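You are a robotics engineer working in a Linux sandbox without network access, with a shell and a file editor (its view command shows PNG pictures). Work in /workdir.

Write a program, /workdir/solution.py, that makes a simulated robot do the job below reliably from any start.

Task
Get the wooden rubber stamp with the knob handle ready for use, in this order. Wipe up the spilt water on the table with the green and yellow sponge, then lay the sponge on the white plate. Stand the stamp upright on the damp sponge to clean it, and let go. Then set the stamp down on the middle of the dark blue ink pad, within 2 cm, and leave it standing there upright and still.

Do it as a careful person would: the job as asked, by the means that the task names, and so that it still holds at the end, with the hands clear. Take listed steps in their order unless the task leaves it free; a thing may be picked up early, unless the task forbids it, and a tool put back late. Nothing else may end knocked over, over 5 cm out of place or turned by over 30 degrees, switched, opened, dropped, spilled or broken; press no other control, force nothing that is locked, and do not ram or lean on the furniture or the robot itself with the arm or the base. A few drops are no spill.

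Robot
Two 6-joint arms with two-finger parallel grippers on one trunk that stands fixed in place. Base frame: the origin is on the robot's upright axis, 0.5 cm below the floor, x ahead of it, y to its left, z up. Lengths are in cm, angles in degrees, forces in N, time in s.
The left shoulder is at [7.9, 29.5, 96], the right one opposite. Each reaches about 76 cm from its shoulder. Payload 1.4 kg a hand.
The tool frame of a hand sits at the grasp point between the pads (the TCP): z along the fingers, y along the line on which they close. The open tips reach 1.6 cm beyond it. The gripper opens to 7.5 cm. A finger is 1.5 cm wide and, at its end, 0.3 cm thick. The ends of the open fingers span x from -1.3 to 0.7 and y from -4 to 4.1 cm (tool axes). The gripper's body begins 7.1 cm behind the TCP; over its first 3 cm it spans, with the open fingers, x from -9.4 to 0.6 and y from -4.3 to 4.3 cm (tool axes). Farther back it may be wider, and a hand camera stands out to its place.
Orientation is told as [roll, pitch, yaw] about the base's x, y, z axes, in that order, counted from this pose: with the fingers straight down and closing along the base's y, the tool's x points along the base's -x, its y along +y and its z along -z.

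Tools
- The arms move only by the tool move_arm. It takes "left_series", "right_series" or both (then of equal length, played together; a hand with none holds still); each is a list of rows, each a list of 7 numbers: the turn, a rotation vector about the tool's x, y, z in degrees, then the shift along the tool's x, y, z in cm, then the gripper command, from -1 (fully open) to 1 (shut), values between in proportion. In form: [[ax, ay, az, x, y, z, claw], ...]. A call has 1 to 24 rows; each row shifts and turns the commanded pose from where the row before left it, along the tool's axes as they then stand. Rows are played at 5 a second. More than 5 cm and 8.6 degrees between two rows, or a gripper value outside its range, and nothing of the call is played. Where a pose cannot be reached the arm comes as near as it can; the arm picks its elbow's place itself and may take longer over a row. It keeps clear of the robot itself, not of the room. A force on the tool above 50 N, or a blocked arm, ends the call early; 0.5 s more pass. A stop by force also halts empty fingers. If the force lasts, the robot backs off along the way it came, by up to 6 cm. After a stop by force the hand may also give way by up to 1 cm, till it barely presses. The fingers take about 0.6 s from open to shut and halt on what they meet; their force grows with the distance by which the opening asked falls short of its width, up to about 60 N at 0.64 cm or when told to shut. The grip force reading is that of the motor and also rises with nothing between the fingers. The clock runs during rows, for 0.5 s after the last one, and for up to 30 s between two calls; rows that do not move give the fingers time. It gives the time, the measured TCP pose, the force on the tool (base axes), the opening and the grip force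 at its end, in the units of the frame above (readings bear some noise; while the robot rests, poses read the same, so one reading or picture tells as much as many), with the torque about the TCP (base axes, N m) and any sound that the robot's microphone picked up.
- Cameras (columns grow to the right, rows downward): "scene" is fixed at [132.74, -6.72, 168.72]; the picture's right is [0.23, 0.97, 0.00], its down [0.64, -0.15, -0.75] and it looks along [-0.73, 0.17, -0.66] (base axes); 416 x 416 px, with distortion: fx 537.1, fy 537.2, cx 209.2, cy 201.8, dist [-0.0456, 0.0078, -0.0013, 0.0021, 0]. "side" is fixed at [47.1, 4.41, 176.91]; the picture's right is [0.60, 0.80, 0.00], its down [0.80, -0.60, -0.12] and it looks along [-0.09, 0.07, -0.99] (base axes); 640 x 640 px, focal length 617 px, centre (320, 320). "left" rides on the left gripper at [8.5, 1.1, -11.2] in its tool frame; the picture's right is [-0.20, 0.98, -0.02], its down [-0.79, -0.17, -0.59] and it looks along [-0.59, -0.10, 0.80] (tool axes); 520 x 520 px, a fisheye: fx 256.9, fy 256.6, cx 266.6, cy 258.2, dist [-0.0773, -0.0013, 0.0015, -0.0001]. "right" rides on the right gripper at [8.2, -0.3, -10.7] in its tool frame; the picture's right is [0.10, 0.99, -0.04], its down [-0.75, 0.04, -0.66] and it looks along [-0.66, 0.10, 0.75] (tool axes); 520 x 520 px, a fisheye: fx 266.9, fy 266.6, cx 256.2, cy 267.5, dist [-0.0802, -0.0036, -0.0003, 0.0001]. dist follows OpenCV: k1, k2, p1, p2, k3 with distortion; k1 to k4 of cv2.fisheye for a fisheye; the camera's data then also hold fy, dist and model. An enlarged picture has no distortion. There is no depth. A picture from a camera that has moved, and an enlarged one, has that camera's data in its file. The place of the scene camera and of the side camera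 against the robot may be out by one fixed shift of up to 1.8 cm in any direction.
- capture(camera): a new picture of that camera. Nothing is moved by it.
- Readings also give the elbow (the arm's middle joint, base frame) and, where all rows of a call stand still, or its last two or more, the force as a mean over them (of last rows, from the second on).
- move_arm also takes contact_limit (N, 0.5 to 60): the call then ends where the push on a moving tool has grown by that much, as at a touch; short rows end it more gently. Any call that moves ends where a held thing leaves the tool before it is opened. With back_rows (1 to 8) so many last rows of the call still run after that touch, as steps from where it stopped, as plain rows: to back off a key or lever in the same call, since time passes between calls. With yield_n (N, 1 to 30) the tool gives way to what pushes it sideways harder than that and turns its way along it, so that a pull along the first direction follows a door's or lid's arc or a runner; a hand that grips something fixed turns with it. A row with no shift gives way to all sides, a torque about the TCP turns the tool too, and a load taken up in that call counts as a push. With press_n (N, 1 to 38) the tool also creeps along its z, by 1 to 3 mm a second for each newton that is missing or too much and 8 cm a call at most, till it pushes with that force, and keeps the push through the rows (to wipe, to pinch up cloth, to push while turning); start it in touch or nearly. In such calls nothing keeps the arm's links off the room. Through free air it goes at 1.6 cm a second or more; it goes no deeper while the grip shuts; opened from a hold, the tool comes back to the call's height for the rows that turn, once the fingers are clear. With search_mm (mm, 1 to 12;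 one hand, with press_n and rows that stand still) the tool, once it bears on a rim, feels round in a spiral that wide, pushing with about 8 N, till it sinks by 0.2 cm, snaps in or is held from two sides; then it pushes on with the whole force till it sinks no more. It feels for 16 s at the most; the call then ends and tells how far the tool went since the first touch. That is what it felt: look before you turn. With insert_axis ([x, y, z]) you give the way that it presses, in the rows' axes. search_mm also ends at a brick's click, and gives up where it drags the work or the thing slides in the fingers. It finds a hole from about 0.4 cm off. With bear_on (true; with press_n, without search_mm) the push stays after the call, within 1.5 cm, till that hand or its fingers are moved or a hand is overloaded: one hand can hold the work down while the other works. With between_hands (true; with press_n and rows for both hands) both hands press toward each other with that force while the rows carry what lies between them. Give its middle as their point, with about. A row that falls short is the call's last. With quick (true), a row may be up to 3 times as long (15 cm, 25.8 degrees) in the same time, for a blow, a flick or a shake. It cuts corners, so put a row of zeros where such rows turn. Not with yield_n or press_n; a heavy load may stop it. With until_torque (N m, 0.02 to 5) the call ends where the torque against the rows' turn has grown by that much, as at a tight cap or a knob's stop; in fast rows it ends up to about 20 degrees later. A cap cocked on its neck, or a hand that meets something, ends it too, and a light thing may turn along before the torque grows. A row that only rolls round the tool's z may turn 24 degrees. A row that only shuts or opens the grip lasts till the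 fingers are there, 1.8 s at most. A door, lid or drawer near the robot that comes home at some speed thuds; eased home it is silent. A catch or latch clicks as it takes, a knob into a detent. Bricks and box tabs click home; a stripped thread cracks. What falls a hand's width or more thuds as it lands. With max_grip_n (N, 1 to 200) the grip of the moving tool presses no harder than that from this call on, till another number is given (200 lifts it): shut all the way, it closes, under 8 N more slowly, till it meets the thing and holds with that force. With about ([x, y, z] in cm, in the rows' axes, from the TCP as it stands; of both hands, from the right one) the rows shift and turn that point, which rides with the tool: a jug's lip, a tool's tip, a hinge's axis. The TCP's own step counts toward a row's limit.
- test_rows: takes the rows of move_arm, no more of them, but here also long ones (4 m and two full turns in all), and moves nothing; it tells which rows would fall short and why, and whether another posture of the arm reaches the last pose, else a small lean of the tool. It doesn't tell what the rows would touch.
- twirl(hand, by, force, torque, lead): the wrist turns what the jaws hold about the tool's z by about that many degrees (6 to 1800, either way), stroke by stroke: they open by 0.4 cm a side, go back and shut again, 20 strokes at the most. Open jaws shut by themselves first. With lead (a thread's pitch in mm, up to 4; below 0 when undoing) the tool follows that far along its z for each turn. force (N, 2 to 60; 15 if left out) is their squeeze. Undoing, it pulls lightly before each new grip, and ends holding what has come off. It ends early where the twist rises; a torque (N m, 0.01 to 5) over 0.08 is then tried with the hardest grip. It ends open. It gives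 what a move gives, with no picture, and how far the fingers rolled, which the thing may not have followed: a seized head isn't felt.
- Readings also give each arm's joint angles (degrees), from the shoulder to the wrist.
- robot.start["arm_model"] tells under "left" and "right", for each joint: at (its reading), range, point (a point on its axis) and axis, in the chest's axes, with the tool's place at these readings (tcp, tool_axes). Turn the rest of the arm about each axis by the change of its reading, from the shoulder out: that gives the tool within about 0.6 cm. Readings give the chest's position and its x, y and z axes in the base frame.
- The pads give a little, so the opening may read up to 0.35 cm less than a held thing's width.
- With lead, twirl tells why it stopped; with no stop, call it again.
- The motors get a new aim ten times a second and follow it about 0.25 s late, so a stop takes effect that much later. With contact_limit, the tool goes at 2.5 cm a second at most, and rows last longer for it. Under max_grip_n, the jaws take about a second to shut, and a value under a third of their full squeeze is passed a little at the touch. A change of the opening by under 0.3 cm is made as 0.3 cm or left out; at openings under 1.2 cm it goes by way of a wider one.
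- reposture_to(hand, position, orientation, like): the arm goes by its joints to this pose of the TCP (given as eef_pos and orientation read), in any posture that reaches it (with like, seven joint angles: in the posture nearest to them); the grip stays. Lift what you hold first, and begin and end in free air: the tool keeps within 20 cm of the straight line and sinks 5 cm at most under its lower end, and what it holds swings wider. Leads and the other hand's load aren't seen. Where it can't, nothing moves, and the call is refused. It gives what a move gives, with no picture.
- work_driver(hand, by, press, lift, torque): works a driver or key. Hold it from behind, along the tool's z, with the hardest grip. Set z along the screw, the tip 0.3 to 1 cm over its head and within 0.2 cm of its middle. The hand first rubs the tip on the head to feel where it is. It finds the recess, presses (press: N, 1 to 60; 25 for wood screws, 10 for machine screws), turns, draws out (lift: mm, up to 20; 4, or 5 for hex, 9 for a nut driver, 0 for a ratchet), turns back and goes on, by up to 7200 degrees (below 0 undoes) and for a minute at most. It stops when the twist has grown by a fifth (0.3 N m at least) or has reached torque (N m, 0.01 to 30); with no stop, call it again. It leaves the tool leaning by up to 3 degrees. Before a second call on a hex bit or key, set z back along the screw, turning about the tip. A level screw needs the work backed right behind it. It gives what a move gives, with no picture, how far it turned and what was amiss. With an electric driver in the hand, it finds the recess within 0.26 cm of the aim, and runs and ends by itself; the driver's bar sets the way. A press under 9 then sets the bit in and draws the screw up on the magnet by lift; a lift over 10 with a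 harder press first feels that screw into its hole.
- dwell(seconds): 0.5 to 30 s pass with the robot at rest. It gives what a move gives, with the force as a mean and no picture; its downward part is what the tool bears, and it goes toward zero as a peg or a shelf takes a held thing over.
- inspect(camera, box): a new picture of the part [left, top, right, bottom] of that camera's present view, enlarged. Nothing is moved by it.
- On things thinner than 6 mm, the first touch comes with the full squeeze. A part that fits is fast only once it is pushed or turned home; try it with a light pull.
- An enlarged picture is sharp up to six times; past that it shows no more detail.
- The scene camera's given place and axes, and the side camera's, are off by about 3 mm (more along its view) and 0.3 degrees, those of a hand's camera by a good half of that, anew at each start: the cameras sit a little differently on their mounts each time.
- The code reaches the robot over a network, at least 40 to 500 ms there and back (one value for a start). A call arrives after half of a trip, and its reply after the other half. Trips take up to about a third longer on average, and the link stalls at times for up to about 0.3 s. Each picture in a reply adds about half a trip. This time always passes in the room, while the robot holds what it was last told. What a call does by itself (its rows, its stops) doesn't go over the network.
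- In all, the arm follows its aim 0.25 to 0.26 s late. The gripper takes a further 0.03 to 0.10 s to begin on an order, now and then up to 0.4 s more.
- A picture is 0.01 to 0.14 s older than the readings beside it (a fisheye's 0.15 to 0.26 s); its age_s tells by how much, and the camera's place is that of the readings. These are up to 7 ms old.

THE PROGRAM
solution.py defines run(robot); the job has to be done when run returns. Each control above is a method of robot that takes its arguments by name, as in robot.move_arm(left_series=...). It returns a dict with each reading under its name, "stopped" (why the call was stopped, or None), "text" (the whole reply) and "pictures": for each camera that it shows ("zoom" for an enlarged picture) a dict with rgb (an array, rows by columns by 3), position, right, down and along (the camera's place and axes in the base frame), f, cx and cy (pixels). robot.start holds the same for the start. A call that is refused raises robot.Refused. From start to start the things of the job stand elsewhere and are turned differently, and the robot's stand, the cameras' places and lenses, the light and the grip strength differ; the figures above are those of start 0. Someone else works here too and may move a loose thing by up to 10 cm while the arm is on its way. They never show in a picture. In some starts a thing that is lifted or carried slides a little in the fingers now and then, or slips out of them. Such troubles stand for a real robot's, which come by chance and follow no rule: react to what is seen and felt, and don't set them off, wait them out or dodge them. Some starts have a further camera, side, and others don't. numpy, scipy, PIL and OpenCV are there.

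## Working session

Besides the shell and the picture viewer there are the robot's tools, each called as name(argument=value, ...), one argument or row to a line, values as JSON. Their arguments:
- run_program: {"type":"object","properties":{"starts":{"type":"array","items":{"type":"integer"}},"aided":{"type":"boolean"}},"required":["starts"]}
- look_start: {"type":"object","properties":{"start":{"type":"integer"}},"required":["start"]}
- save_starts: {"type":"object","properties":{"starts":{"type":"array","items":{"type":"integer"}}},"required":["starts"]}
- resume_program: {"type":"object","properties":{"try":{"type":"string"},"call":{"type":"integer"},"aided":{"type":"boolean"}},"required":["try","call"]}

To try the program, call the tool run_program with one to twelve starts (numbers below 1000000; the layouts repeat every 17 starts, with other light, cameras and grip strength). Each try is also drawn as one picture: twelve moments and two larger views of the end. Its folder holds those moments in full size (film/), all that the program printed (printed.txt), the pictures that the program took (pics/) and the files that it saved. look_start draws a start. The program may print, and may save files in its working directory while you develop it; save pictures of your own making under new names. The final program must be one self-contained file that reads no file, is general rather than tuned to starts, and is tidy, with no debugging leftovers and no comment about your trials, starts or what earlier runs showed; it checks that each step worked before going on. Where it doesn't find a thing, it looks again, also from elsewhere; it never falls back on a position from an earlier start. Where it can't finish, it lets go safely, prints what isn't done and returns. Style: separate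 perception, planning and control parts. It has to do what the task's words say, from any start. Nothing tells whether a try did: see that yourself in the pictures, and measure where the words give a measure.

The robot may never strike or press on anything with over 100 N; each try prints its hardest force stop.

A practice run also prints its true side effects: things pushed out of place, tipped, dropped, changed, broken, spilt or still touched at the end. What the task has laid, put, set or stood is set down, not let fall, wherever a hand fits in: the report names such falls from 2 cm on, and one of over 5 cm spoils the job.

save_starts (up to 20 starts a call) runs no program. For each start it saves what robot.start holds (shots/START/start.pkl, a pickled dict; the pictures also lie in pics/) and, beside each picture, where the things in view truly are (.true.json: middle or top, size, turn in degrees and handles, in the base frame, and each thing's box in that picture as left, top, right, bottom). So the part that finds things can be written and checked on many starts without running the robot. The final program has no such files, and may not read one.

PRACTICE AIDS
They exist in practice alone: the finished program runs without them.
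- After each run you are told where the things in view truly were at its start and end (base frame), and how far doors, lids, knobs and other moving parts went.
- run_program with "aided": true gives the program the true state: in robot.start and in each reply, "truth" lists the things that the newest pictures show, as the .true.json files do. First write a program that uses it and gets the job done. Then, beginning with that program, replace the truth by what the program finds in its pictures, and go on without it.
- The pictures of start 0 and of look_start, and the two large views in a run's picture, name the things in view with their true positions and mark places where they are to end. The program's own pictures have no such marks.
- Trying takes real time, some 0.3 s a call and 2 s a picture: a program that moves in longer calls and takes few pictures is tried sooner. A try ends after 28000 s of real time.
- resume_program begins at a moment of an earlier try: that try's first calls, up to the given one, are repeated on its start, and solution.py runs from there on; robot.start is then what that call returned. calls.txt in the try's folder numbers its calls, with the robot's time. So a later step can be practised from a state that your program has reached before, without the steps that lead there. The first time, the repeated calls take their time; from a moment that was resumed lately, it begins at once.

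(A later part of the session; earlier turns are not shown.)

```bash
cd /workdir && wc -l src/* && cat src/40_control.py
```

```text
   19 src/00_head.py
   78 src/10_geometry.py
  113 src/12_shapes.py
   68 src/13_kinematics.py
  316 src/14_pictures.py
  420 src/16_world.py
  316 src/30_planning.py
  437 src/40_control.py
 1767 total
# ----------------------------------------------------------------------------
# Control: one arm
# ----------------------------------------------------------------------------

MAX_ROWS = 24
GRIP_WIDTH = {"sponge": 3.9, "stamp": 0.0}


def claw(width):
    return 1 - 2 * width / OPEN


class Hand:
    """Moves one arm and its gripper to true poses."""

    def __init__(self, robot, world, arm):
        self.robot, self.world, self.arm = robot, world, arm
        self.planner = Planner(world, arm)
        self.aim, self.width = arm.read_pose, OPEN  # as last commanded

    @property
    def pose(self):
        return self.arm.hand.pose

    @property
    def lag(self):
        """How far the tool has stayed above its command."""
        return self.arm.read_pose[2, 3] - self.aim[2, 3]

    @property
    def load(self):
        return next((t for t in self.world.things.values() if t.parent is self.arm.hand), None)

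    @property
    def feels_load(self):
        return self.arm.opening > 0.8 and self.arm.squeeze > 1.5

    def aimed_angles(self):
        return self.arm.kinematics.solve(self.aim[None], 0)[0][0]

    def send(self, rows):
        """Plays the rows; tells whether they ran to their end.

        A soft thing can be reported lost while the fingers still hold it, which is no mishap.
        """
        reply = self.robot.move_arm(**{f"{self.arm.side}_series": np.array(rows).tolist()})
        for arm in self.world.arms.values():
            arm.take_readings(reply)
        for row in rows:
            self.aim = self.aim @ frame(row[3:6], turn(row[:3]))
        if reply["stopped"]:
            self.aim = self.arm.read_pose
            if not ("left the tool" in reply["stopped"] and self.feels_load):
                raise Mishap(reply["stopped"])
        return not reply["stopped"]

    def play(self, angles):
        """Moves through these joint angles, one set to a row."""
        ahead = [self.arm.kinematics.forward(row)[0] for row in angles]
        while ahead:
            aims = [self.aim]
            for aim in ahead:
                aims += between(aims[-1], aim, 4.5, 8)
            steps = [inverse(a) @ b for a, b in zip(aims, aims[1:])]
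            rows = [[*turn_vector(s[:3, :3]), *s[:3, 3], claw(self.width)] for s in steps]
            if all(self.send(rows[k:k + MAX_ROWS]) for k in range(0, len(rows), MAX_ROWS)):
                return
            ahead = ahead[np.argmin([sum(gap(aim, self.aim)) for aim in ahead]) + 1:]

    def follow(self, path, pace):
        """Moves along the poses at up to pace cm a row; each call starts and ends gently."""
        path = [self.pose, *path]
        times = np.cumsum([0] + [max(gap(a, b) / np.array([pace, 2.8 * pace])) + 1e-6
                                 for a, b in zip(path, path[1:])])
        angles = self.arm.solve(path)[0]
        fading = np.maximum(1 - times / min(times[-1], 2), 0)
        angles += np.outer(fading, self.aimed_angles() - angles[0])
        halts = np.linspace(0, times[-1], int(times[-1] / (MAX_ROWS - 4)) + 2)
        for begin, end in zip(halts, halts[1:]):
            ramp = np.minimum(np.arange(int(end - begin) + 3) + 1, 3)
            speed = np.minimum(ramp, ramp[::-1])
            marks = begin + (end - begin) * np.cumsum(speed) / speed.sum()
            self.play(np.column_stack([np.interp(marks, times, joint) for joint in angles.T]))

    def move(self, goal, pace=1.2):
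        """Moves straight toward the goal, as far as the joints allow."""
        path = np.array([self.pose] + between(self.pose, goal, 1, 3))
        spare = self.arm.solve(path)[1]
        self.follow(path[np.minimum.accumulate(spare) >= min(0, spare[0])], pace)

    def travel(self, goal):
        self.follow(self.planner.route(goal, self.load), 1.8 if self.load else 2.8)

    def creep(self, goal, tolerance=0.25):
        """Closes in on a goal nearby, making up for the joints' friction."""
        wanted = self.arm.solve([goal])[0][0]
        for _ in range(6):
            distance, swing = gap(self.pose, goal)
            if distance < tolerance and swing < 2.5:
                return
            if gap(self.aim, self.arm.read_pose)[0] > 2.5:
                break
            shares = np.linspace(0, 0.9, int(max(distance / 0.5, swing / 3)) + 3)[1:]
            self.play(self.aimed_angles() + np.outer(shares, wanted - self.arm.angles))
        if gap(self.pose, goal)[0] > 0.7:
            raise Mishap(f"the {self.arm.side} hand is held up")

    def raise_aim(self, height):
        count = int(abs(height)) + 2
        self.send([[0, 0, 0, *self.aim[2, :3] * height / count, claw(self.width)]] * count)

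    def lower(self, height):
        """Goes straight down till the load bears, as is expected with the tool at that height."""
        for _ in range(12):
            before = self.pose[2, 3]
            step = np.clip(before - height, 0.3, 0.8)
            self.raise_aim(-step)
            above, stalled = self.pose[2, 3] - height, before - self.pose[2, 3] < 0.4 * step
            if above < -0.5 or (stalled and (above < 0.3 and self.lag > 0.3 or self.lag > 1.5)):
                return

    def grip(self, width):
        """Brings the fingers slowly to that opening."""
        self.width = width
        for count in (7, 3, 3):
            widths = np.linspace(np.clip(self.arm.opening, 0, OPEN), width, count)[1:]
            with suppress(Mishap):
                if self.send([[0] * 6 + [claw(w)] for w in widths]):
                    return
        raise Mishap(f"the {self.arm.side} fingers are held up")

    def park(self):
        rest = lookout(self.arm)
        if gap(self.pose, rest)[0] > 4:
            self.travel(rest)


# ----------------------------------------------------------------------------
# Control: the job
# ----------------------------------------------------------------------------

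TRIES = 10  # rounds that a step may take
WIPE_DEPTH = 1.0  # how far below the table the soft arm is aimed, to press the sponge on it
LEEWAY = {"plate": 2.5, "sponge": 2.2, "pad": 1.4}  # how far from the middle a thing may rest


class Job:
    """The steps of the job. Each makes one try, and tells whether it has seen its work done."""

    def __init__(self, robot):
        self.robot = robot
        self.world = World(robot.start)
        self.plate, self.pad, self.sponge, self.stamp = self.world.things.values()
        self.hands = [Hand(robot, self.world, arm) for arm in self.world.arms.values()]
        self.planners = [hand.planner for hand in self.hands]
        self.puddle = self.water = np.zeros((0, 3))

    # Looking

    def capture(self, name):
        return self.world.picture(name, self.robot.capture(camera=name)["pictures"][name])

    def enlarge(self, name, picture, points):
        """Enlarged pictures round those of the points that the picture covers."""
        size, zooms = np.array(picture.rgb.shape[1::-1]), []
        for point in points:
            if picture.covers(picture.pixels(point)):
                half = min(12 * picture.density(point), size.min() / 2 - 1)
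                pixel = np.clip(picture.pixels(point), half, size - 1 - half)
                box = np.r_[pixel - half, pixel + half].astype(int).tolist()
                data = self.robot.inspect(camera=name, box=box)["pictures"]["zoom"]
                zooms.append(self.world.picture(name, data, picture.wood))
        return zooms

    def look(self, hands, *points):
        """Updates the world from the fixed cameras, enlarged at the points, and these hands'."""
        pictures = []
        for name in self.world.fixed:
            picture = self.capture(name)
            pictures += [picture] + self.enlarge(name, picture, points)
        pictures += [self.capture(hand.arm.side) for hand in hands]
        self.world.update(pictures)
        return pictures

    def views(self, *areas):
        """Looks from one place after another, for as long as the caller asks for more.

        The areas, which are arrays of points, get a closer look first.
        """
        middles = [area.mean(0) for area in areas]
        yield self.look(self.hands, *middles)
        for hand, area in product(sorted(self.hands, key=lambda hand: not hand.load), areas):
            with suppress(NoWay):
                hand.travel(hand.planner.viewpoint(area, hand.load))
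                yield self.look(self.hands, *middles)
                self.clear()
        for hand in self.hands:
            if hand.load:
                self.carry(hand, None)
                yield self.look(self.hands, *middles)
        for hand in self.hands:
            for heading, reach in () if hand.load else ((20, 34), (50, 25)):
                with suppress(NoWay):
                    hand.travel(lookout(hand.arm, heading, reach))
                    yield self.look(self.hands, *middles)
            self.clear()

    def find(self, *things):
        """Parks the empty hands and makes sure of where the things are."""
        self.clear()
        views = self.views(*(apply(t.pose, t.points) for t in things if not (t.sure or t.parent)))
        while missing := [t.name for t in things if not (t.sure or t.parent)]:
            if next(views, None) is None:
                raise Trouble(f"I can't find the {' or the '.join(missing)}")
        self.clear()

    def watch(self, hand):
        """Looks how the load sits in the hand."""
        if not hand.feels_load:
            raise Mishap(f"the {hand.load.name} isn't in the fingers")
        self.look([hand], hand.load.centre)

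    # Handling

    def clear(self):
        for hand in self.hands:
            if not hand.load:
                hand.park()

    def take(self, thing, support, water=None):
        """Gives the hand that holds the thing, picking it up first if need be."""
        for hand in self.hands:
            if hand.load is thing:
                return hand
        stops, planned = Stops(self.planners, thing, support), thing.pose
        plans = [(*hand.planner.grasp(thing, stops, water), hand) for hand in self.hands]
        cost, grip, hand = min(plans, key=lambda plan: plan[0])
        if not np.isfinite(cost):
            raise Mishap(f"no hand can bring the {thing.name} to the {support.name}")
        for go, distance in ((hand.travel, 7), (hand.move, 3.2)):
            go(backed_off(thing.pose @ grip, distance))
            self.look([hand], thing.centre)
            shift, swing = gap(thing.pose, planned)
            if not thing.sure or shift > 1.5 or swing > 15:
                raise Mishap(f"the {thing.name} isn't where it was")
        for distance, tolerance in ((2.8, 0.25), (1.2, 0.35), (0, 0.22)):
            hand.creep(backed_off(thing.pose @ grip, distance), tolerance)
        hand.grip(GRIP_WIDTH[thing.name])
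        self.world.hold(thing, hand.arm, inverse(hand.pose) @ thing.pose)
        if hand.feels_load:
            self.lift(hand)
        self.watch(hand)
        return hand

    def lift(self, hand):
        """Raises the load clear of what it stood on."""
        thing = hand.load
        for _ in range(3):
            lack = self.world.ground(thing.name, thing.centre) + HOVER - thing.lowest
            if lack < 1:
                return
            hand.raise_aim(lack + max(hand.lag + 1, 0))

    def carry(self, hand, support):
        """Brings the load over its next stop; gives that, and whether it is on the support."""
        thing, grip = hand.load, inverse(hand.load.local)
        stops = Stops(self.planners, thing, support)
        (cost,) = hand.planner.placing(thing, grip[None], stops)
        if not np.isfinite(cost.min()):
            raise Mishap(f"the {thing.name} can't be set down as it is held")
        goal = stops.poses[cost.argmin()]
        hand.travel(shifted(goal @ grip, HOVER * UP))
        return goal, cost.argmin() < stops.on_support

    def set_down(self, hand, support):
        """Sets the load down on the support, or on the table on its way there."""
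        thing = hand.load
        goal, arrived = self.carry(hand, support)
        before = support.top if arrived else None
        self.watch(hand)
        if arrived:
            if not support.sure or np.linalg.norm(support.top - before) > 1.5:
                raise Mishap(f"the {support.name} isn't where it was")
            goal = shifted(goal, support.top - before)
        if gap(thing.pose, goal)[1] > 12:
            raise Mishap(f"the {thing.name} has turned in the fingers")
        tool = goal @ inverse(thing.local)
        hand.move(shifted(tool, 1.2 * UP))
        hand.creep(shifted(tool, 0.8 * UP), 0.35)
        hand.lower(tool[2, 3])
        self.watch(hand)
        if arrived and not (support.sure and thing.rests_on(support.top, LEEWAY[support.name])):
            raise Mishap(f"the {thing.name} doesn't sit well on the {support.name}")
        self.let_go(hand)
        hand.park()

    def let_go(self, hand):
        """Opens the fingers and draws them clear."""
        if hand.lag > 0.8:
            hand.raise_aim(hand.lag - 0.3)
        if hand.width < OPEN:
            hand.grip(OPEN)
        if hand.load:
            self.world.release(hand.load)
        if hand.pose[2, 3] < self.world.table + 16:
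            hand.move(backed_off(hand.pose, 7))

    def recover(self):
        """Gets into the clear after a mishap, keeping what is still held, and looks round."""
        for hand in self.hands:
            if hand.load and hand.feels_load:
                self.lift(hand)
            else:
                self.let_go(hand)
        self.look(self.hands)

    def give_up(self):
        """Sets down what is held, if need be right where it is, and parks the arms."""
        for hand in self.hands:
            with suppress(Trouble, self.robot.Refused):
                if hand.load:
                    self.set_down(hand, None)
            with suppress(Trouble, self.robot.Refused):
                if hand.load:
                    hand.lower(hand.pose[2, 3] - hand.load.lowest + self.world.table)
            with suppress(Trouble, self.robot.Refused):
                self.let_go(hand)
                hand.park()

    # Steps

    def persist(self, step):
        """Repeats the step till it has worked."""
        mishap = None
        for _ in range(TRIES):
            try:
                if mishap:
                    self.recover()
                mishap = None
                if step():
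                    return
            except Mishap as error:
                mishap = error
                print(f"Trying again: {mishap}")
        raise Trouble(mishap or "it didn't work out in several tries")

    def take_bearings(self):
        """Measures the table's height and the hands' true poses before anything moves."""
        world = self.world
        pictures = {name: self.capture(name) for name in world.cameras}
        for thing in world.things.values():
            any(world.search(thing, [pictures[name]]) for name in world.fixed)
        if not world.standing():
            return False
        places = [thing.centre for thing in world.standing()]
        world.calibrate([picture for name in world.fixed
                         for picture in [pictures[name]] + self.enlarge(name, pictures[name], places)])
        world.update(list(pictures.values()))
        return True

    def survey(self):
        self.clear()
        for pictures in self.views():
            self.puddle = self.water = self.world.map_table(pictures)
            if len(self.puddle) and all(thing.sure for thing in self.world.things.values()):
                return True
        missing = [thing.name for thing in self.world.things.values() if not thing.sure]
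        raise Trouble(f"I can't find the {' or the '.join(missing) or 'water'}")

    def wipe(self):
        self.find(self.sponge, self.plate)
        hand = self.take(self.sponge, self.plate, self.water)
        cost, ends = hand.planner.strokes(self.sponge, inverse(self.sponge.local), self.water)
        if not np.isfinite(cost):
            self.set_down(hand, None)
            return False
        hand.travel(shifted(ends[0] @ inverse(self.sponge.local), HOVER * UP))
        self.watch(hand)
        if gap(self.sponge.pose, ends[0])[1] > 12:
            raise Mishap("the sponge has turned in the fingers")
        near, far = ends @ inverse(self.sponge.local)
        for goal in (near, far, near, far, near):
            hand.move(shifted(goal, -WIPE_DEPTH * UP), 1.0)
        self.lift(hand)
        self.watch(hand)
        self.carry(hand, self.plate)
        return self.table_is_dry()

    def table_is_dry(self):
        """Looks for water that is left. A speck that has outlasted a wipe of its own is none."""
        shown = np.zeros(len(self.puddle), bool)
        for pictures in self.views(self.puddle):
            left, in_view = self.world.water_left(pictures, self.puddle)
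            shown |= in_view
            stain = self.water is not self.puddle and len(self.water) / 2 < len(left) < 100
            if len(left) > 8 and not stain:
                self.water = left
                return False
            if shown.mean() > 0.95:
                break
        if shown.mean() < 0.5:
            raise Trouble("I can't see whether the table is dry")
        return True

    def bring(self, thing, support):
        self.find(thing, support)
        if thing.parent is None and thing.rests_on(support.top, LEEWAY[support.name]):
            return True
        self.set_down(self.take(thing, support), support)
        return False

    def check(self):
        """Sees that everything still holds a moment later, with the hands clear."""
        self.robot.dwell(seconds=1)
        self.look(self.hands, self.stamp.centre)
        return self.bring(self.sponge, self.plate) and self.bring(self.stamp, self.pad)


def run(robot):
    job = Job(robot)
    steps = {
        "measure the table": job.take_bearings,
        "find the things and the water": job.survey,
        "wipe up the water": job.wipe,
        "lay the sponge on the plate": lambda: job.bring(job.sponge, job.plate),
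        "stand the stamp on the sponge": lambda: job.bring(job.stamp, job.sponge),
        "stand the stamp on the ink pad": lambda: job.bring(job.stamp, job.pad),
        "check the result": job.check,
    }
    for index, step in enumerate(steps.values()):
        try:
            job.persist(step)
        except (Trouble, robot.Refused) as trouble:
            job.give_up()
            print(f"Stopped: {trouble}. Not done: {', '.join(list(steps)[index:])}.")
            return
    print("Done: the table is dry, the sponge is on the plate and the stamp stands on the ink pad.")
```

```bash
cd /workdir && cat src/30_planning.py
```

```text
# ----------------------------------------------------------------------------
# Planning
# ----------------------------------------------------------------------------

OPEN = 7.5
HOVER = 2.5  # how high a held thing is carried over what lies below it
TIP_GAP = 0.8  # how far the fingertips stay above the sponge's underside
KNOB_IN_HAND = np.array([-0.6, 0.0, -0.3])
FINGERTIPS = grid((-1.3, 0.7), [0], [1.6])
RELAY_COST = 4.0  # of setting a thing down to take it anew
YAWS = np.arange(-180, 180, 10)
SPINS = np.array([level(0, yaw) for yaw in YAWS])


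class Trouble(Exception):
    """A step can't be done."""


class Mishap(Trouble):
    """One try at a step went wrong; another may follow."""


class NoWay(Mishap):
    """No pose or path was found."""


def skin(points, spacing):
    """Points spread over the convex body with these corners."""
    hull = ConvexHull(points)
    shares = np.array([(a, b, 12 - a - b) for a in range(13) for b in range(13 - a)]) / 12
    spread = np.vstack([points, *(shares @ hull.points[hull.simplices])])
    return spread[np.unique(np.floor(spread / spacing), axis=0, return_index=True)[1]]


def hand_skin(arm, opening):
    solids = gripper_shape(round(opening, 1))
    return np.vstack([skin(solid.points, 2 if index < 2 else 4.5)
                      for index, solid in enumerate(solids)]
                     + [arm.housing, grid((1, 4), [0], [-12])])


def box_distance(points, low, high):
    beyond = np.maximum(low - points, points - high)
    return np.linalg.norm(np.maximum(beyond, 0), axis=-1) + np.minimum(beyond.max(-1), 0)


def line_distance(points, a, b):
    share = np.clip((points - a) @ (b - a) / np.sum((b - a) ** 2), 0, 1)
    return np.linalg.norm(points - a - share[..., None] * (b - a), axis=-1)


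def carried(poses, points):
    """The points as each of the poses carries them."""
    poses = np.asarray(poses)
    return points @ poses[:, :3, :3].transpose(0, 2, 1) + poses[:, None, :3, 3]


def tool_axes(yaw, tilt):
    """Fingers that lean from straight down by tilt, toward the direction yaw."""
    return turn([0, 0, yaw]) @ turn([0, -tilt, 0]) @ FINGERS_DOWN


def backed_off(pose, distance):
    """The pose from which the open hand comes in, and to which it withdraws."""
    return shifted(pose, distance * unit(UP - 0.6 * pose[:3, 2]))


def lookout(arm, heading=-10, reach=15):
    """A pose high up from which the hand camera sees the table; by default the parking pose."""
    base = arm.kinematics.base + arm.error[6:]
    inward = -np.sign(base[1])
    return frame(base + turn([0, 0, inward * heading]) @ [reach, 0, 8],
                 tool_axes(inward * (heading + 25), 22))


def stances(thing):
    """Poses in which the thing may rest over the origin: its proper one and, last, its present."""
    flipped = thing.name == "sponge" and tilt_of(thing.pose) > 90
    turns = [turn([180 * flipped, 0, 0])]
    if thing.name == "stamp" and tilt_of(thing.pose) > 35:
        turns.append(thing.pose[:3, :3])
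    return [frame([*-(axes @ thing.middle)[:2], -(thing.points @ axes[2]).min()], axes)
            for axes in turns]


def grasps(thing, stance):
    """Grips (tool poses in the thing's frame) for that stance, and how little each is liked."""
    axis = stance[:3, 2]
    if thing.name == "sponge":
        choices = product((0, 180), (-12, 0, 10, 20, 28, 35, 40, 45))
    elif axis[2] > 0.99:
        choices = product(YAWS, (0, 10, 20, 30, 38, 45, 50, 55, 60, 65))
    else:
        heading = np.degrees(np.arctan2(axis[1], axis[0]))
        choices = product((heading, heading + 180), range(-45, 46, 5))
    grips, dislike = [], []
    for yaw, tilt in choices:
        axes = tool_axes(yaw, tilt)
        reach = -(FINGERTIPS @ axes[2]).min()
        if thing.name == "sponge":
            place = (TIP_GAP + reach) * UP
            dislike.append(((tilt - 8) / 25) ** 2)
        else:
            place = apply(stance, UP * KNOB_HEIGHT) - axes @ KNOB_IN_HAND
            place[2] = max(place[2], 0.3 + reach)
            dislike.append(((np.degrees(np.arccos(-axes[:, 2] @ axis)) - 15) / 30) ** 2)
        grips.append(inverse(stance) @ frame(place, axes))
    return np.array(grips), np.array(dislike)


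class Planner:
    """Chooses poses and paths for one arm in the world as it now stands."""

    def __init__(self, world, arm):
        self.world, self.arm = world, arm
        self.other = next(other for other in world.arms.values() if other is not arm)
        self.open_hand = hand_skin(arm, OPEN)

    def room(self, points, ignore=None, parked=True):
        """The points' distance from the things, the shelf and the other arm, parked or as it is."""
        distances = [box_distance(points - self.arm.error[6:], *SHELF) - 0.7]
        for thing in self.world.standing():
            if thing is ignore:
                continue
            local = apply(inverse(thing.pose), points)
            if thing.name == "plate":
                beyond = np.hypot(local[..., 0], local[..., 1]) - PLATE_RADIUS * thing.scale
                above = local[..., 2] - np.interp(beyond, (-5, 0), (0, PLATE_HEIGHT))
                distances.append(box_distance(np.stack([beyond, above], -1), -20, 0))
            else:
                distances += [box_distance(local, part.points.min(0), part.points.max(0))
                              for part in thing.parts]
        angles = self.other.solve([lookout(self.other)])[0][0] if parked else self.other.angles
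        spine, local = self.other.spine(angles), apply(inverse(self.other.pose_at(angles)), points)
        distances += [line_distance(points, a, b) - 6 for a, b in zip(spine, spine[1:])]
        distances += [box_distance(local, *box) - 1 for box in HAND_BOXES]
        return np.min(distances, 0)

    def strain(self, poses):
        """How awkward the poses are for the joints; infinite out of reach."""
        angles, spare = self.arm.solve(poses)
        spare = np.minimum(spare, self.arm.solve(frame(HOVER * UP) @ poses)[1] + 1.5)
        cost = ((np.maximum(14 - spare, 0) / 6) ** 2 + ((angles[:, 4] - 90) / 35) ** 2
                + (angles[:, 5] / 90) ** 2)
        return np.where(spare > 3, cost, np.inf)

    def crowding(self, poses, points, ignore):
        """How near the poses bring these points to anything; infinite where they touch."""
        points = carried(poses, points)
        room = self.room(points, ignore).min(1)
        low = points[..., 2] < self.world.table + 4
        clutter = np.where(low, ZONE.read(self.world.clutter, points), 9).min(1)
        return np.where(room > 0.4, np.maximum(2.5 - room, 0) ** 2 + np.maximum(1.5 - clutter, 0),
                        np.inf)

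    def cost(self, poses, ignore):
        """The cost of working with the hand in each of the poses."""
        poses = np.asarray(poses)
        distinct, back = np.unique(poses.reshape(-1, 16).round(4) + 0.0, axis=0, return_inverse=True)
        distinct = distinct.reshape(-1, 4, 4)
        cost = self.strain(distinct)
        body = self.open_hand[self.open_hand[:, 2] < -3]
        height = carried(distinct, body)[..., 2].min(1) - self.world.table
        cost += np.where(height > 0.8, np.maximum(2.5 - height, 0) ** 2, np.inf)
        fine = np.isfinite(cost)
        if fine.any():
            cost[fine] += self.crowding(distinct[fine], self.open_hand, ignore)
        return cost[back.ravel()].reshape(poses.shape[:-2])

    def free_spot(self, thing):
        """A free place on the table that is handy for both arms."""
        points = ZONE.points(self.world.table)[::4, ::4].reshape(-1, 3)
        radius = np.linalg.norm(thing.points - thing.middle, axis=1).max()
        room = np.minimum(self.room(points, thing), ZONE.read(self.world.clutter, points))
        cost = (np.maximum(radius + 4 - room, 0) ** 2 + ZONE.read(self.world.outside, points)
                + np.maximum(SHELF[1, 0] + 15 - points[:, 0], 0))
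        for arm in (self.arm, self.other):
            cost += ((np.linalg.norm((points - arm.kinematics.base)[:, :2], axis=1) - 44) / 6) ** 2
        return points[cost.argmin()]

    def strokes(self, sponge, grip, water):
        """The best way to wipe: its cost, and the sponge's poses at the two ends of the stroke."""
        options, stance = [], stances(sponge)[0]
        for spin, way in product(SPINS[::2], (0, 1)):
            axes = spin[:3, :3]
            low, high = (water @ axes).min(0), (water @ axes).max(0)
            middle, half = axes @ (low + high) / 2, np.maximum((high - low) / 2, 2.5)
            missed = max(half[1 - way] + 1.3 - SPONGE_SIZE[1 - way] / 2, 0)
            for before, after in ((2, 2), (3, 0), (0, 3), (0, 0)):
                ends = [frame(middle + reach * axes[:, way], axes) @ stance
                        for reach in (-half[way] - before, half[way] + after)]
                options.append((ends, 2.5 * missed + 0.3 * (4 - before - after)))
        ends, cost = map(np.array, zip(*options))
        cost = cost + self.cost(ends @ grip, sponge).max(1)
        fine = np.isfinite(cost)
        if fine.any():
            crowding = self.crowding(ends[fine].reshape(-1, 4, 4), skin(sponge.points, 2.5), sponge)
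            cost[fine] += crowding.reshape(-1, 2).max(1)
        return cost.min(), ends[cost.argmin()]

    def grasping(self, thing, poses, stance, stops):
        """The grips, and for each pose and grip the cost of taking the thing to its best stop."""
        grips, dislike = grasps(thing, stance)
        onward = self.placing(thing, grips, stops).min(1)
        return grips, dislike + onward + self.cost(poses[:, None] @ grips, thing)

    def placing(self, thing, grips, stops):
        """For each grip and stop: the cost of setting the thing down there, and of the rest."""
        return self.cost(stops.poses @ grips[:, None], thing) + stops.rest

    def grasp(self, thing, stops, water=None):
        """The cost of the best grip for all that is to be done with the thing, and that grip."""
        grips, (cost,) = self.grasping(thing, thing.pose[None], stances(thing)[-1], stops)
        cost += 0.3 * self.cost([backed_off(thing.pose @ grip, 4) for grip in grips], thing)
        if water is not None:
            cost += [min(self.strokes(thing, grip, water)[0], 5 * RELAY_COST) for grip in grips]
        return cost.min(), grips[cost.argmin()]

    def viewpoint(self, points, load):
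        """The tool's pose from which the hand camera sees these points best."""
        screens = [(solid, np.eye(4)) for solid in self.arm.gripper()]
        posture = frame(15 * UP, tool_axes(0, 30))
        if load:
            screens += [(part, inverse(load.local)) for part in load.parts]
            posture = frame(HOVER * UP) @ stances(load)[-1] @ inverse(load.local)
        places = np.vstack([ring(radius, self.world.table, 12) for radius in (3, 9, 13, 17)])
        places[:, :2] += points.mean(0)[:2]
        poses = np.vstack([frame(place) @ SPINS[::3] @ posture for place in places])
        camera, local = self.arm.camera.local, carried(np.linalg.inv(poses), points[::4])
        rays = unit(local - camera[:3, 3])
        shown = (rays @ camera[:3, 2] > 0.6) & (np.sum(rays * poses[:, None, 2, :3], -1) < -0.42)
        for solid, back in screens:
            shown[shown] = ~solid.hides(apply(back, camera[:3, 3]), apply(back, local[shown]), 0.7)
        cost = self.cost(poses, load) + 30 * (1 - shown.mean(1))
        if load:
            cost += self.crowding(poses @ load.local, skin(load.points, 2.5), load)
        if cost.min() > 30:
            raise NoWay(f"the {self.arm.side} hand can't get a view")
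        return poses[cost.argmin()]

    def route(self, goal, load=None):
        """True poses that lead to the goal, round or over whatever stands in the way."""
        arm, start = self.arm, self.arm.hand.pose
        points, floor = hand_skin(arm, arm.opening), STAMP_HEIGHT + 1
        if load:
            points, floor = np.vstack([points, apply(load.local, skin(load.points, 2))]), HOVER
        change = arm.solve([goal])[0][0] - arm.angles
        way = goal[:3, 3] - start[:3, 3]
        count = int(max(np.linalg.norm(way) / 1.5, abs(change).max() / 4)) + 2
        shares = np.linspace(0, 1, count)[:, None]
        swept = np.array([arm.pose_at(arm.angles + share * change) for share in shares])
        straight = start[:3, 3] + shares * way
        aside = np.sin(np.pi * shares) * unit(np.cross(UP, way))
        best, best_cost = None, np.inf
        for places in [swept[:, :3, 3]] + [straight + k * aside for k in (0, 5, -5, 10, -10, 16, -16)]:
            path = swept.copy()
            path[:, :3, 3] = places
            lifts = self.lifts(path, points, floor)
            if lifts is None:
                continue
            path[:, 2, 3] += lifts
            path = np.array(between(start, path[0], 1)[:-1] + list(path) + between(path[-1], goal, 1))
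            spare = arm.solve(path)[1]
            if spare.min() < min(0.5, spare[0] - 0.5):
                continue
            cost = (np.linalg.norm(np.diff(path[:, :3, 3], axis=0), axis=1).sum()
                    + (4 if load else 1) * lifts.max() + max(8 - spare.min(), 0))
            if load:
                cost += 0.5 * np.maximum(4 - ZONE.read(self.world.clutter, places), 0).sum()
            if cost < best_cost:
                best, best_cost = path, cost
        if best is None:
            raise NoWay(f"the {arm.side} hand has no clear path")
        return best

    def lifts(self, path, points, floor):
        """How far each pose of the path has to be raised to be clear, smoothed along it."""
        points = carried(path, points)
        height = points[..., 2].min(1) - self.world.table
        room = self.room(points, parked=False).min(1)
        steps = np.arange(len(path))

        def demand(values, wanted):
            """What is wanted, less what the path's own ends lack of it."""
            return np.minimum(wanted, np.minimum(values[0] + 0.7 * steps, values[-1] + 0.7 * steps[::-1]))

        lifts, needed = np.maximum(demand(height, floor) - height, 0), demand(room, 2.0) - 0.01
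        for _ in range(30):
            tight = self.room(points + lifts[:, None, None] * UP, parked=False).min(1) < needed
            if not tight.any():
                return np.max(lifts - 1.0 * abs(steps - steps[:, None]), 1)
            lifts = lifts + 0.7 * tight
        return None


class Stops:
    """The poses in which a thing may be set down, with the cost of the rest of its way.

    Those on the support come first; the others lie on the table, to change the grip or hand.
    Without a support, the table is where the way ends.
    """

    def __init__(self, planners, thing, support):
        spot, proper = planners[0].free_spot(thing), stances(thing)[0]
        self.point = support.top if support else spot
        nearer = self.point - 0.8 * unit(self.point * [1, 1, 0])
        self.poses = np.vstack([frame(point) @ SPINS @ proper for point in (self.point, nearer)])
        self.rest = np.repeat([0.0, 3.0], len(SPINS))
        self.on_support = len(self.poses) if support else 0
        for stance in stances(thing):
            poses = frame(spot) @ SPINS @ stance
            rest = np.min([p.grasping(thing, poses, stance, self)[1] for p in planners], (0, 2))
            self.poses = np.vstack([self.poses, poses])
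            self.rest = np.r_[self.rest, RELAY_COST + rest]
```

```bash
cd /workdir && cat src/00_head.py src/10_geometry.py src/12_shapes.py src/13_kinematics.py
```

```text
"""Wipe up the water, lay the sponge on the plate, clean the stamp on it and ink it.

Lengths are in cm and angles in degrees. Poses are 4 x 4 matrices in the base frame.

Perception finds the things by colour and fits their outlines in all cameras at once, which
also tells where the hand truly is. Planning picks hands, grasps and paths that are within
reach and clear. Control carries them out, looking again before and after every step.
"""

from contextlib import suppress
from functools import lru_cache
from itertools import product

import cv2
import numpy as np
from scipy.spatial import ConvexHull
from scipy.spatial.transform import Rotation


# ----------------------------------------------------------------------------
# Geometry
# ----------------------------------------------------------------------------

UP = np.array([0.0, 0.0, 1.0])


def unit(v):
    return v / np.maximum(np.linalg.norm(v, axis=-1, keepdims=True), 1e-12)


def frame(position=(0, 0, 0), axes=None):
    """A 4 x 4 pose."""
    pose = np.eye(4)
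    pose[:3, 3] = position
    if axes is not None:
        pose[:3, :3] = axes
    return pose


def inverse(pose):
    return frame(-pose[:3, :3].T @ pose[:3, 3], pose[:3, :3].T)


def apply(pose, points):
    return np.asarray(points, float) @ pose[:3, :3].T + pose[:3, 3]


def shifted(pose, shift):
    return frame(pose[:3, 3] + shift, pose[:3, :3])


def turn(vector):
    """The rotation matrix of a rotation vector in degrees."""
    return cv2.Rodrigues(np.radians(np.asarray(vector, float)))[0]


def turn_vector(axes):
    return Rotation.from_matrix(axes).as_rotvec(degrees=True)


def turn_onto(a, b):
    """The least rotation that takes direction a to direction b."""
    axis = np.cross(a, b)
    return turn(unit(axis) * np.degrees(np.arctan2(np.linalg.norm(axis), np.dot(a, b))))


def level(position, yaw):
    return frame(position, turn([0, 0, yaw]))


def yaw_of(pose):
    return np.degrees(np.arctan2(pose[1, 0], pose[0, 0]))


def tilt_of(pose):
    return np.degrees(np.arccos(np.clip(pose[2, 2], -1, 1)))


def wrap(angle, period=360.0):
    return (angle + period / 2) % period - period / 2


def gap(a, b):
    """Distance and angle between two poses."""
    return (np.linalg.norm(a[:3, 3] - b[:3, 3]),
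            np.linalg.norm(turn_vector(a[:3, :3].T @ b[:3, :3])))


def between(a, b, step=3.0, angle=6.0):
    """Poses on the straight way from a (left out) to b."""
    distance, swing = gap(a, b)
    count = max(1, int(np.ceil(max(distance / step, swing / angle))))
    vector = turn_vector(a[:3, :3].T @ b[:3, :3])
    return [frame(a[:3, 3] + s * (b[:3, 3] - a[:3, 3]), a[:3, :3] @ turn(s * vector))
            for s in np.arange(1, count + 1) / count]


class Solid:
    """A convex body."""

    def __init__(self, *rings, colour=None):
        hull = ConvexHull(np.vstack(rings))
        self.points = hull.points[hull.vertices]
        self.faces = np.unique(hull.equations.round(5), axis=0)
        self.colour = colour

    def distance(self, points):
        """A lower bound on the points' distance from the body; below 0 inside."""
        return (points @ self.faces[:, :3].T + self.faces[:, 3]).max(-1)

    def hides(self, eye, points, margin):
        """Which of the points the body, grown by margin, hides from the eye."""
        start = self.faces[:, :3] @ eye + self.faces[:, 3] - margin
        slope = (points - eye) @ self.faces[:, :3].T + 1e-9
        crossing = -start / slope
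        enters = np.where(slope < 0, crossing, 0).max(1)
        leaves = np.where(slope > 0, crossing, 1).min(1)
        return enters < leaves

    def outline(self, eye, spacing):
        """Points along the outline seen from the eye, with its direction at each."""
        along = unit(self.points.mean(0) - eye)
        rays = (self.points - eye) @ turn_onto(along, UP).T
        flat = rays[:, :2] / rays[:, 2:]
        corners = self.points[cv2.convexHull(np.float32(1e3 * flat), returnPoints=False)[:, 0]]
        sides = np.roll(corners, -1, 0) - corners
        ends = np.r_[0, np.cumsum(np.linalg.norm(sides, axis=1))]
        marks = np.arange(spacing / 2, ends[-1], spacing)
        side = np.searchsorted(ends, marks) - 1
        direction = unit(sides[side])
        return corners[side] + direction * (marks - ends[side])[:, None], direction


def ring(radius, z, count=16):
    angles = np.arange(count) * 2 * np.pi / count
    return np.column_stack([radius * np.cos(angles), radius * np.sin(angles), np.full(count, z)])


def rounded(length, width, radius, z):
    """The rim of a rectangle with round corners."""
    arc = ring(radius, z, 12)[:4] + [length / 2 - radius, width / 2 - radius, 0]
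    return np.vstack([arc * [a, b, 1] for a, b in product((1, -1), repeat=2)])


def grid(xs, ys, zs):
    return np.array(list(product(xs, ys, zs)), float)


# ----------------------------------------------------------------------------
# Shapes. A thing's frame sits in the middle of its underside, x along its length.
# ----------------------------------------------------------------------------

SPONGE_SIZE = np.array([9.5, 6.5, 3.2])
PAD_HEIGHT = 1.4
PLATE_RADIUS, PLATE_HEIGHT, PLATE_WELL = 8.6, 1.95, 0.6
KNOB_RADIUS, KNOB_HEIGHT, STAMP_HEIGHT = 1.5, 6.0, 7.9
TABLE_HEIGHT = 76.0  # nominal; it is measured at each start

SHAPES = {
    "sponge": [
        Solid(rounded(9.5, 6.5, 0.9, 2.45), rounded(9.5, 6.5, 0.9, 3.0),
              rounded(9.2, 6.2, 0.8, 3.2), colour="green"),
        Solid(rounded(9.2, 6.2, 0.8, 0), rounded(9.5, 6.5, 0.9, 0.2),
              rounded(9.5, 6.5, 0.9, 2.45), colour="yellow")],
    "plate": [
        Solid(ring(5, 0), ring(PLATE_RADIUS, PLATE_HEIGHT - 0.1, 72), colour="white")],
    "pad": [
        Solid(rounded(9.5, 6.5, 0.2, 0), rounded(10, 7, 0.3, 0.3), rounded(10, 7, 0.3, 0.8),
              rounded(8.8, 5.8, 0.1, PAD_HEIGHT), colour="navy")],
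    "stamp": [
        Solid(rounded(5, 2.6, 0.05, 0), rounded(5.4, 3, 0.15, 0.55), rounded(5.4, 3, 0.15, 2.05),
              colour="brown"),
        Solid(ring(0.8, 2.2), ring(0.6, 4.1), colour="dark"),
        Solid(ring(0.6, 4.1), ring(KNOB_RADIUS, KNOB_HEIGHT), ring(1.3, 7.4),
              [[0, 0, STAMP_HEIGHT]], colour="dark")],
}

# The ways in which a thing can lie, as a turn from its proper stance, which comes first.
STANCES = {
    "sponge": [(0, 0, 0), (180, 0, 0)],
    "plate": [(0, 0, 0)],
    "pad": [(0, 0, 0)],
    "stamp": [(0, 0, 0), (90, 0, 0), (-90, 0, 0), (0, 100, 0), (0, -100, 0)],
}

SHELF = np.array([[-10, -43, 79.5], [15, 43, 85.0]])  # the robot's plate that carries the arms
HAND_BOXES = [((-1.5, -4.5, -4), (1, 4.5, 1.6)), ((-9.6, -7.3, -11), (1, 7.3, -3.5)),
              ((0, -2, -14), (11, 2, -9.5))]  # fingers, body and camera, in the tool frame
TRUNK = [Solid(grid(*SHELF.T)), Solid(grid((-9, -2), (-3.5, 3.5), (85, 150)))]


@lru_cache(None)
def gripper_shape(opening):
    """The fingers' ends, their roots, the body and the motor, in the tool frame."""
    h = opening / 2
    knuckle = grid((-6, 0.6), (h, h + 2), [-3.5])
    end = np.vstack([grid((-0.9, 0.6), (h, h + 0.35), [1.6]), knuckle])
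    root = np.vstack([grid((-9.4, 0.6), (h, h + 3.5), (-4.7, -7)), knuckle])
    return [Solid(end), Solid(end * [1, -1, 1]), Solid(root), Solid(root * [1, -1, 1]),
            Solid(grid((-9.6, 0.6), (-4.5, 4.5), (-5.7, -10.5))),
            Solid(grid((-7.6, -1.2), (-3.2, 3.2), (-10, -21)))]


def link_shape(a, b, radius):
    """A prism round the line from a to b."""
    way = unit(b - a)
    rim = ring(radius, 0, 6) @ turn_onto(UP, way).T
    return Solid(rim + a - 0.7 * radius * way, rim + b + 0.7 * radius * way)


def angle_about(axis, a, b):
    """Signed angles from a to b about axis, for stacks of vectors."""
    return np.degrees(np.arctan2(np.sum(axis * np.cross(a, b), -1), np.sum(a * b, -1)))


class Kinematics:
    """An arm with an upright first joint, three parallel ones and a two-joint wrist."""

    JOINTS = [0, 1, 3, 4, 5, 6]

    def __init__(self, model, chest):
        self.at = np.array(model["at"])[self.JOINTS]
        self.limits = np.array(model["range"])[self.JOINTS]
        self.points = apply(chest, np.array(model["point"])[self.JOINTS])
        self.axes = unit(np.array(model["axis"])[self.JOINTS] @ chest[:3, :3].T)
        tool_axes = Rotation.from_matrix(np.transpose(model["tool_axes"])).as_matrix()
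        self.tool = chest @ frame(model["tcp"], tool_axes)
        self.base = self.points[0]
        crossing = self.points[5] + self.axes[5] * (
            (self.points[4] - self.points[5]) @ self.axes[5])
        self.crossing = apply(inverse(self.tool), crossing)
        self.outward = np.cross(self.axes[1], UP)
        plane = np.column_stack([self.outward, UP]) @ [1, 1j]
        self.links = np.diff((np.vstack([self.points[:4], crossing]) - self.base) @ plane)

    def forward(self, angles):
        """The tool's pose, and the joints' places and axes."""
        moved, places, axes = np.eye(4), [], []
        for point, axis, change in zip(self.points, self.axes, angles - self.at):
            places.append(apply(moved, point))
            axes.append(moved[:3, :3] @ axis)
            spin = turn(axis * change)
            moved = moved @ frame(point - spin @ point, spin)
        return moved @ self.tool, np.array(places), np.array(axes)

    def solve(self, poses, offsets):
        """Joint readings for a stack of poses, and the degrees left to the nearest limit."""
        spin = poses[:, :3, :3] @ self.tool[:3, :3].T
        crossing = poses[:, :3, 3] + poses[:, :3, :3] @ self.crossing - self.base
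        outward = unit(crossing * [1, 1, 0])
        pitch_axis = np.cross(UP, outward)
        roll_axis = spin @ self.axes[5]
        side = np.sign(np.cross(self.axes[1], self.axes[5]) @ self.axes[4])
        yaw_axis = side * unit(np.cross(pitch_axis, roll_axis))
        pitch = wrap(angle_about(pitch_axis, outward, yaw_axis)
                     - angle_about(self.axes[1], self.outward, self.axes[4]))
        root, upper, fore, hand = self.links
        wrist = (np.sum(crossing * outward, 1) + 1j * crossing[:, 2]
                 - root - hand * np.exp(-1j * np.radians(pitch)))
        cosine = (abs(wrist) ** 2 - abs(upper) ** 2 - abs(fore) ** 2) / (2 * abs(upper * fore))
        bend = np.exp(-1j * np.arccos(np.clip(cosine, -1, 1)))
        shoulder = -np.angle(wrist / (abs(upper) + abs(fore) * bend) / upper, deg=True)
        elbow = -np.angle(bend * upper / fore, deg=True)
        angles = self.at - offsets + np.column_stack([
            angle_about(self.axes[0], self.outward, outward),
            shoulder,
            elbow,
            pitch - shoulder - elbow,
            angle_about(yaw_axis, pitch_axis, roll_axis)
            - angle_about(self.axes[4], self.axes[1], self.axes[5]),
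            angle_about(roll_axis, yaw_axis, spin @ self.axes[4])])
        middle = self.limits.mean(1)
        angles = middle + wrap(angles - middle)
        spare = np.minimum(angles - self.limits[:, 0], self.limits[:, 1] - angles).min(1)
        straight = np.where(cosine < 1, -np.angle(bend, deg=True), 100 * (1 - cosine))
        return angles, np.minimum(spare, (straight - 20) / 2)
```

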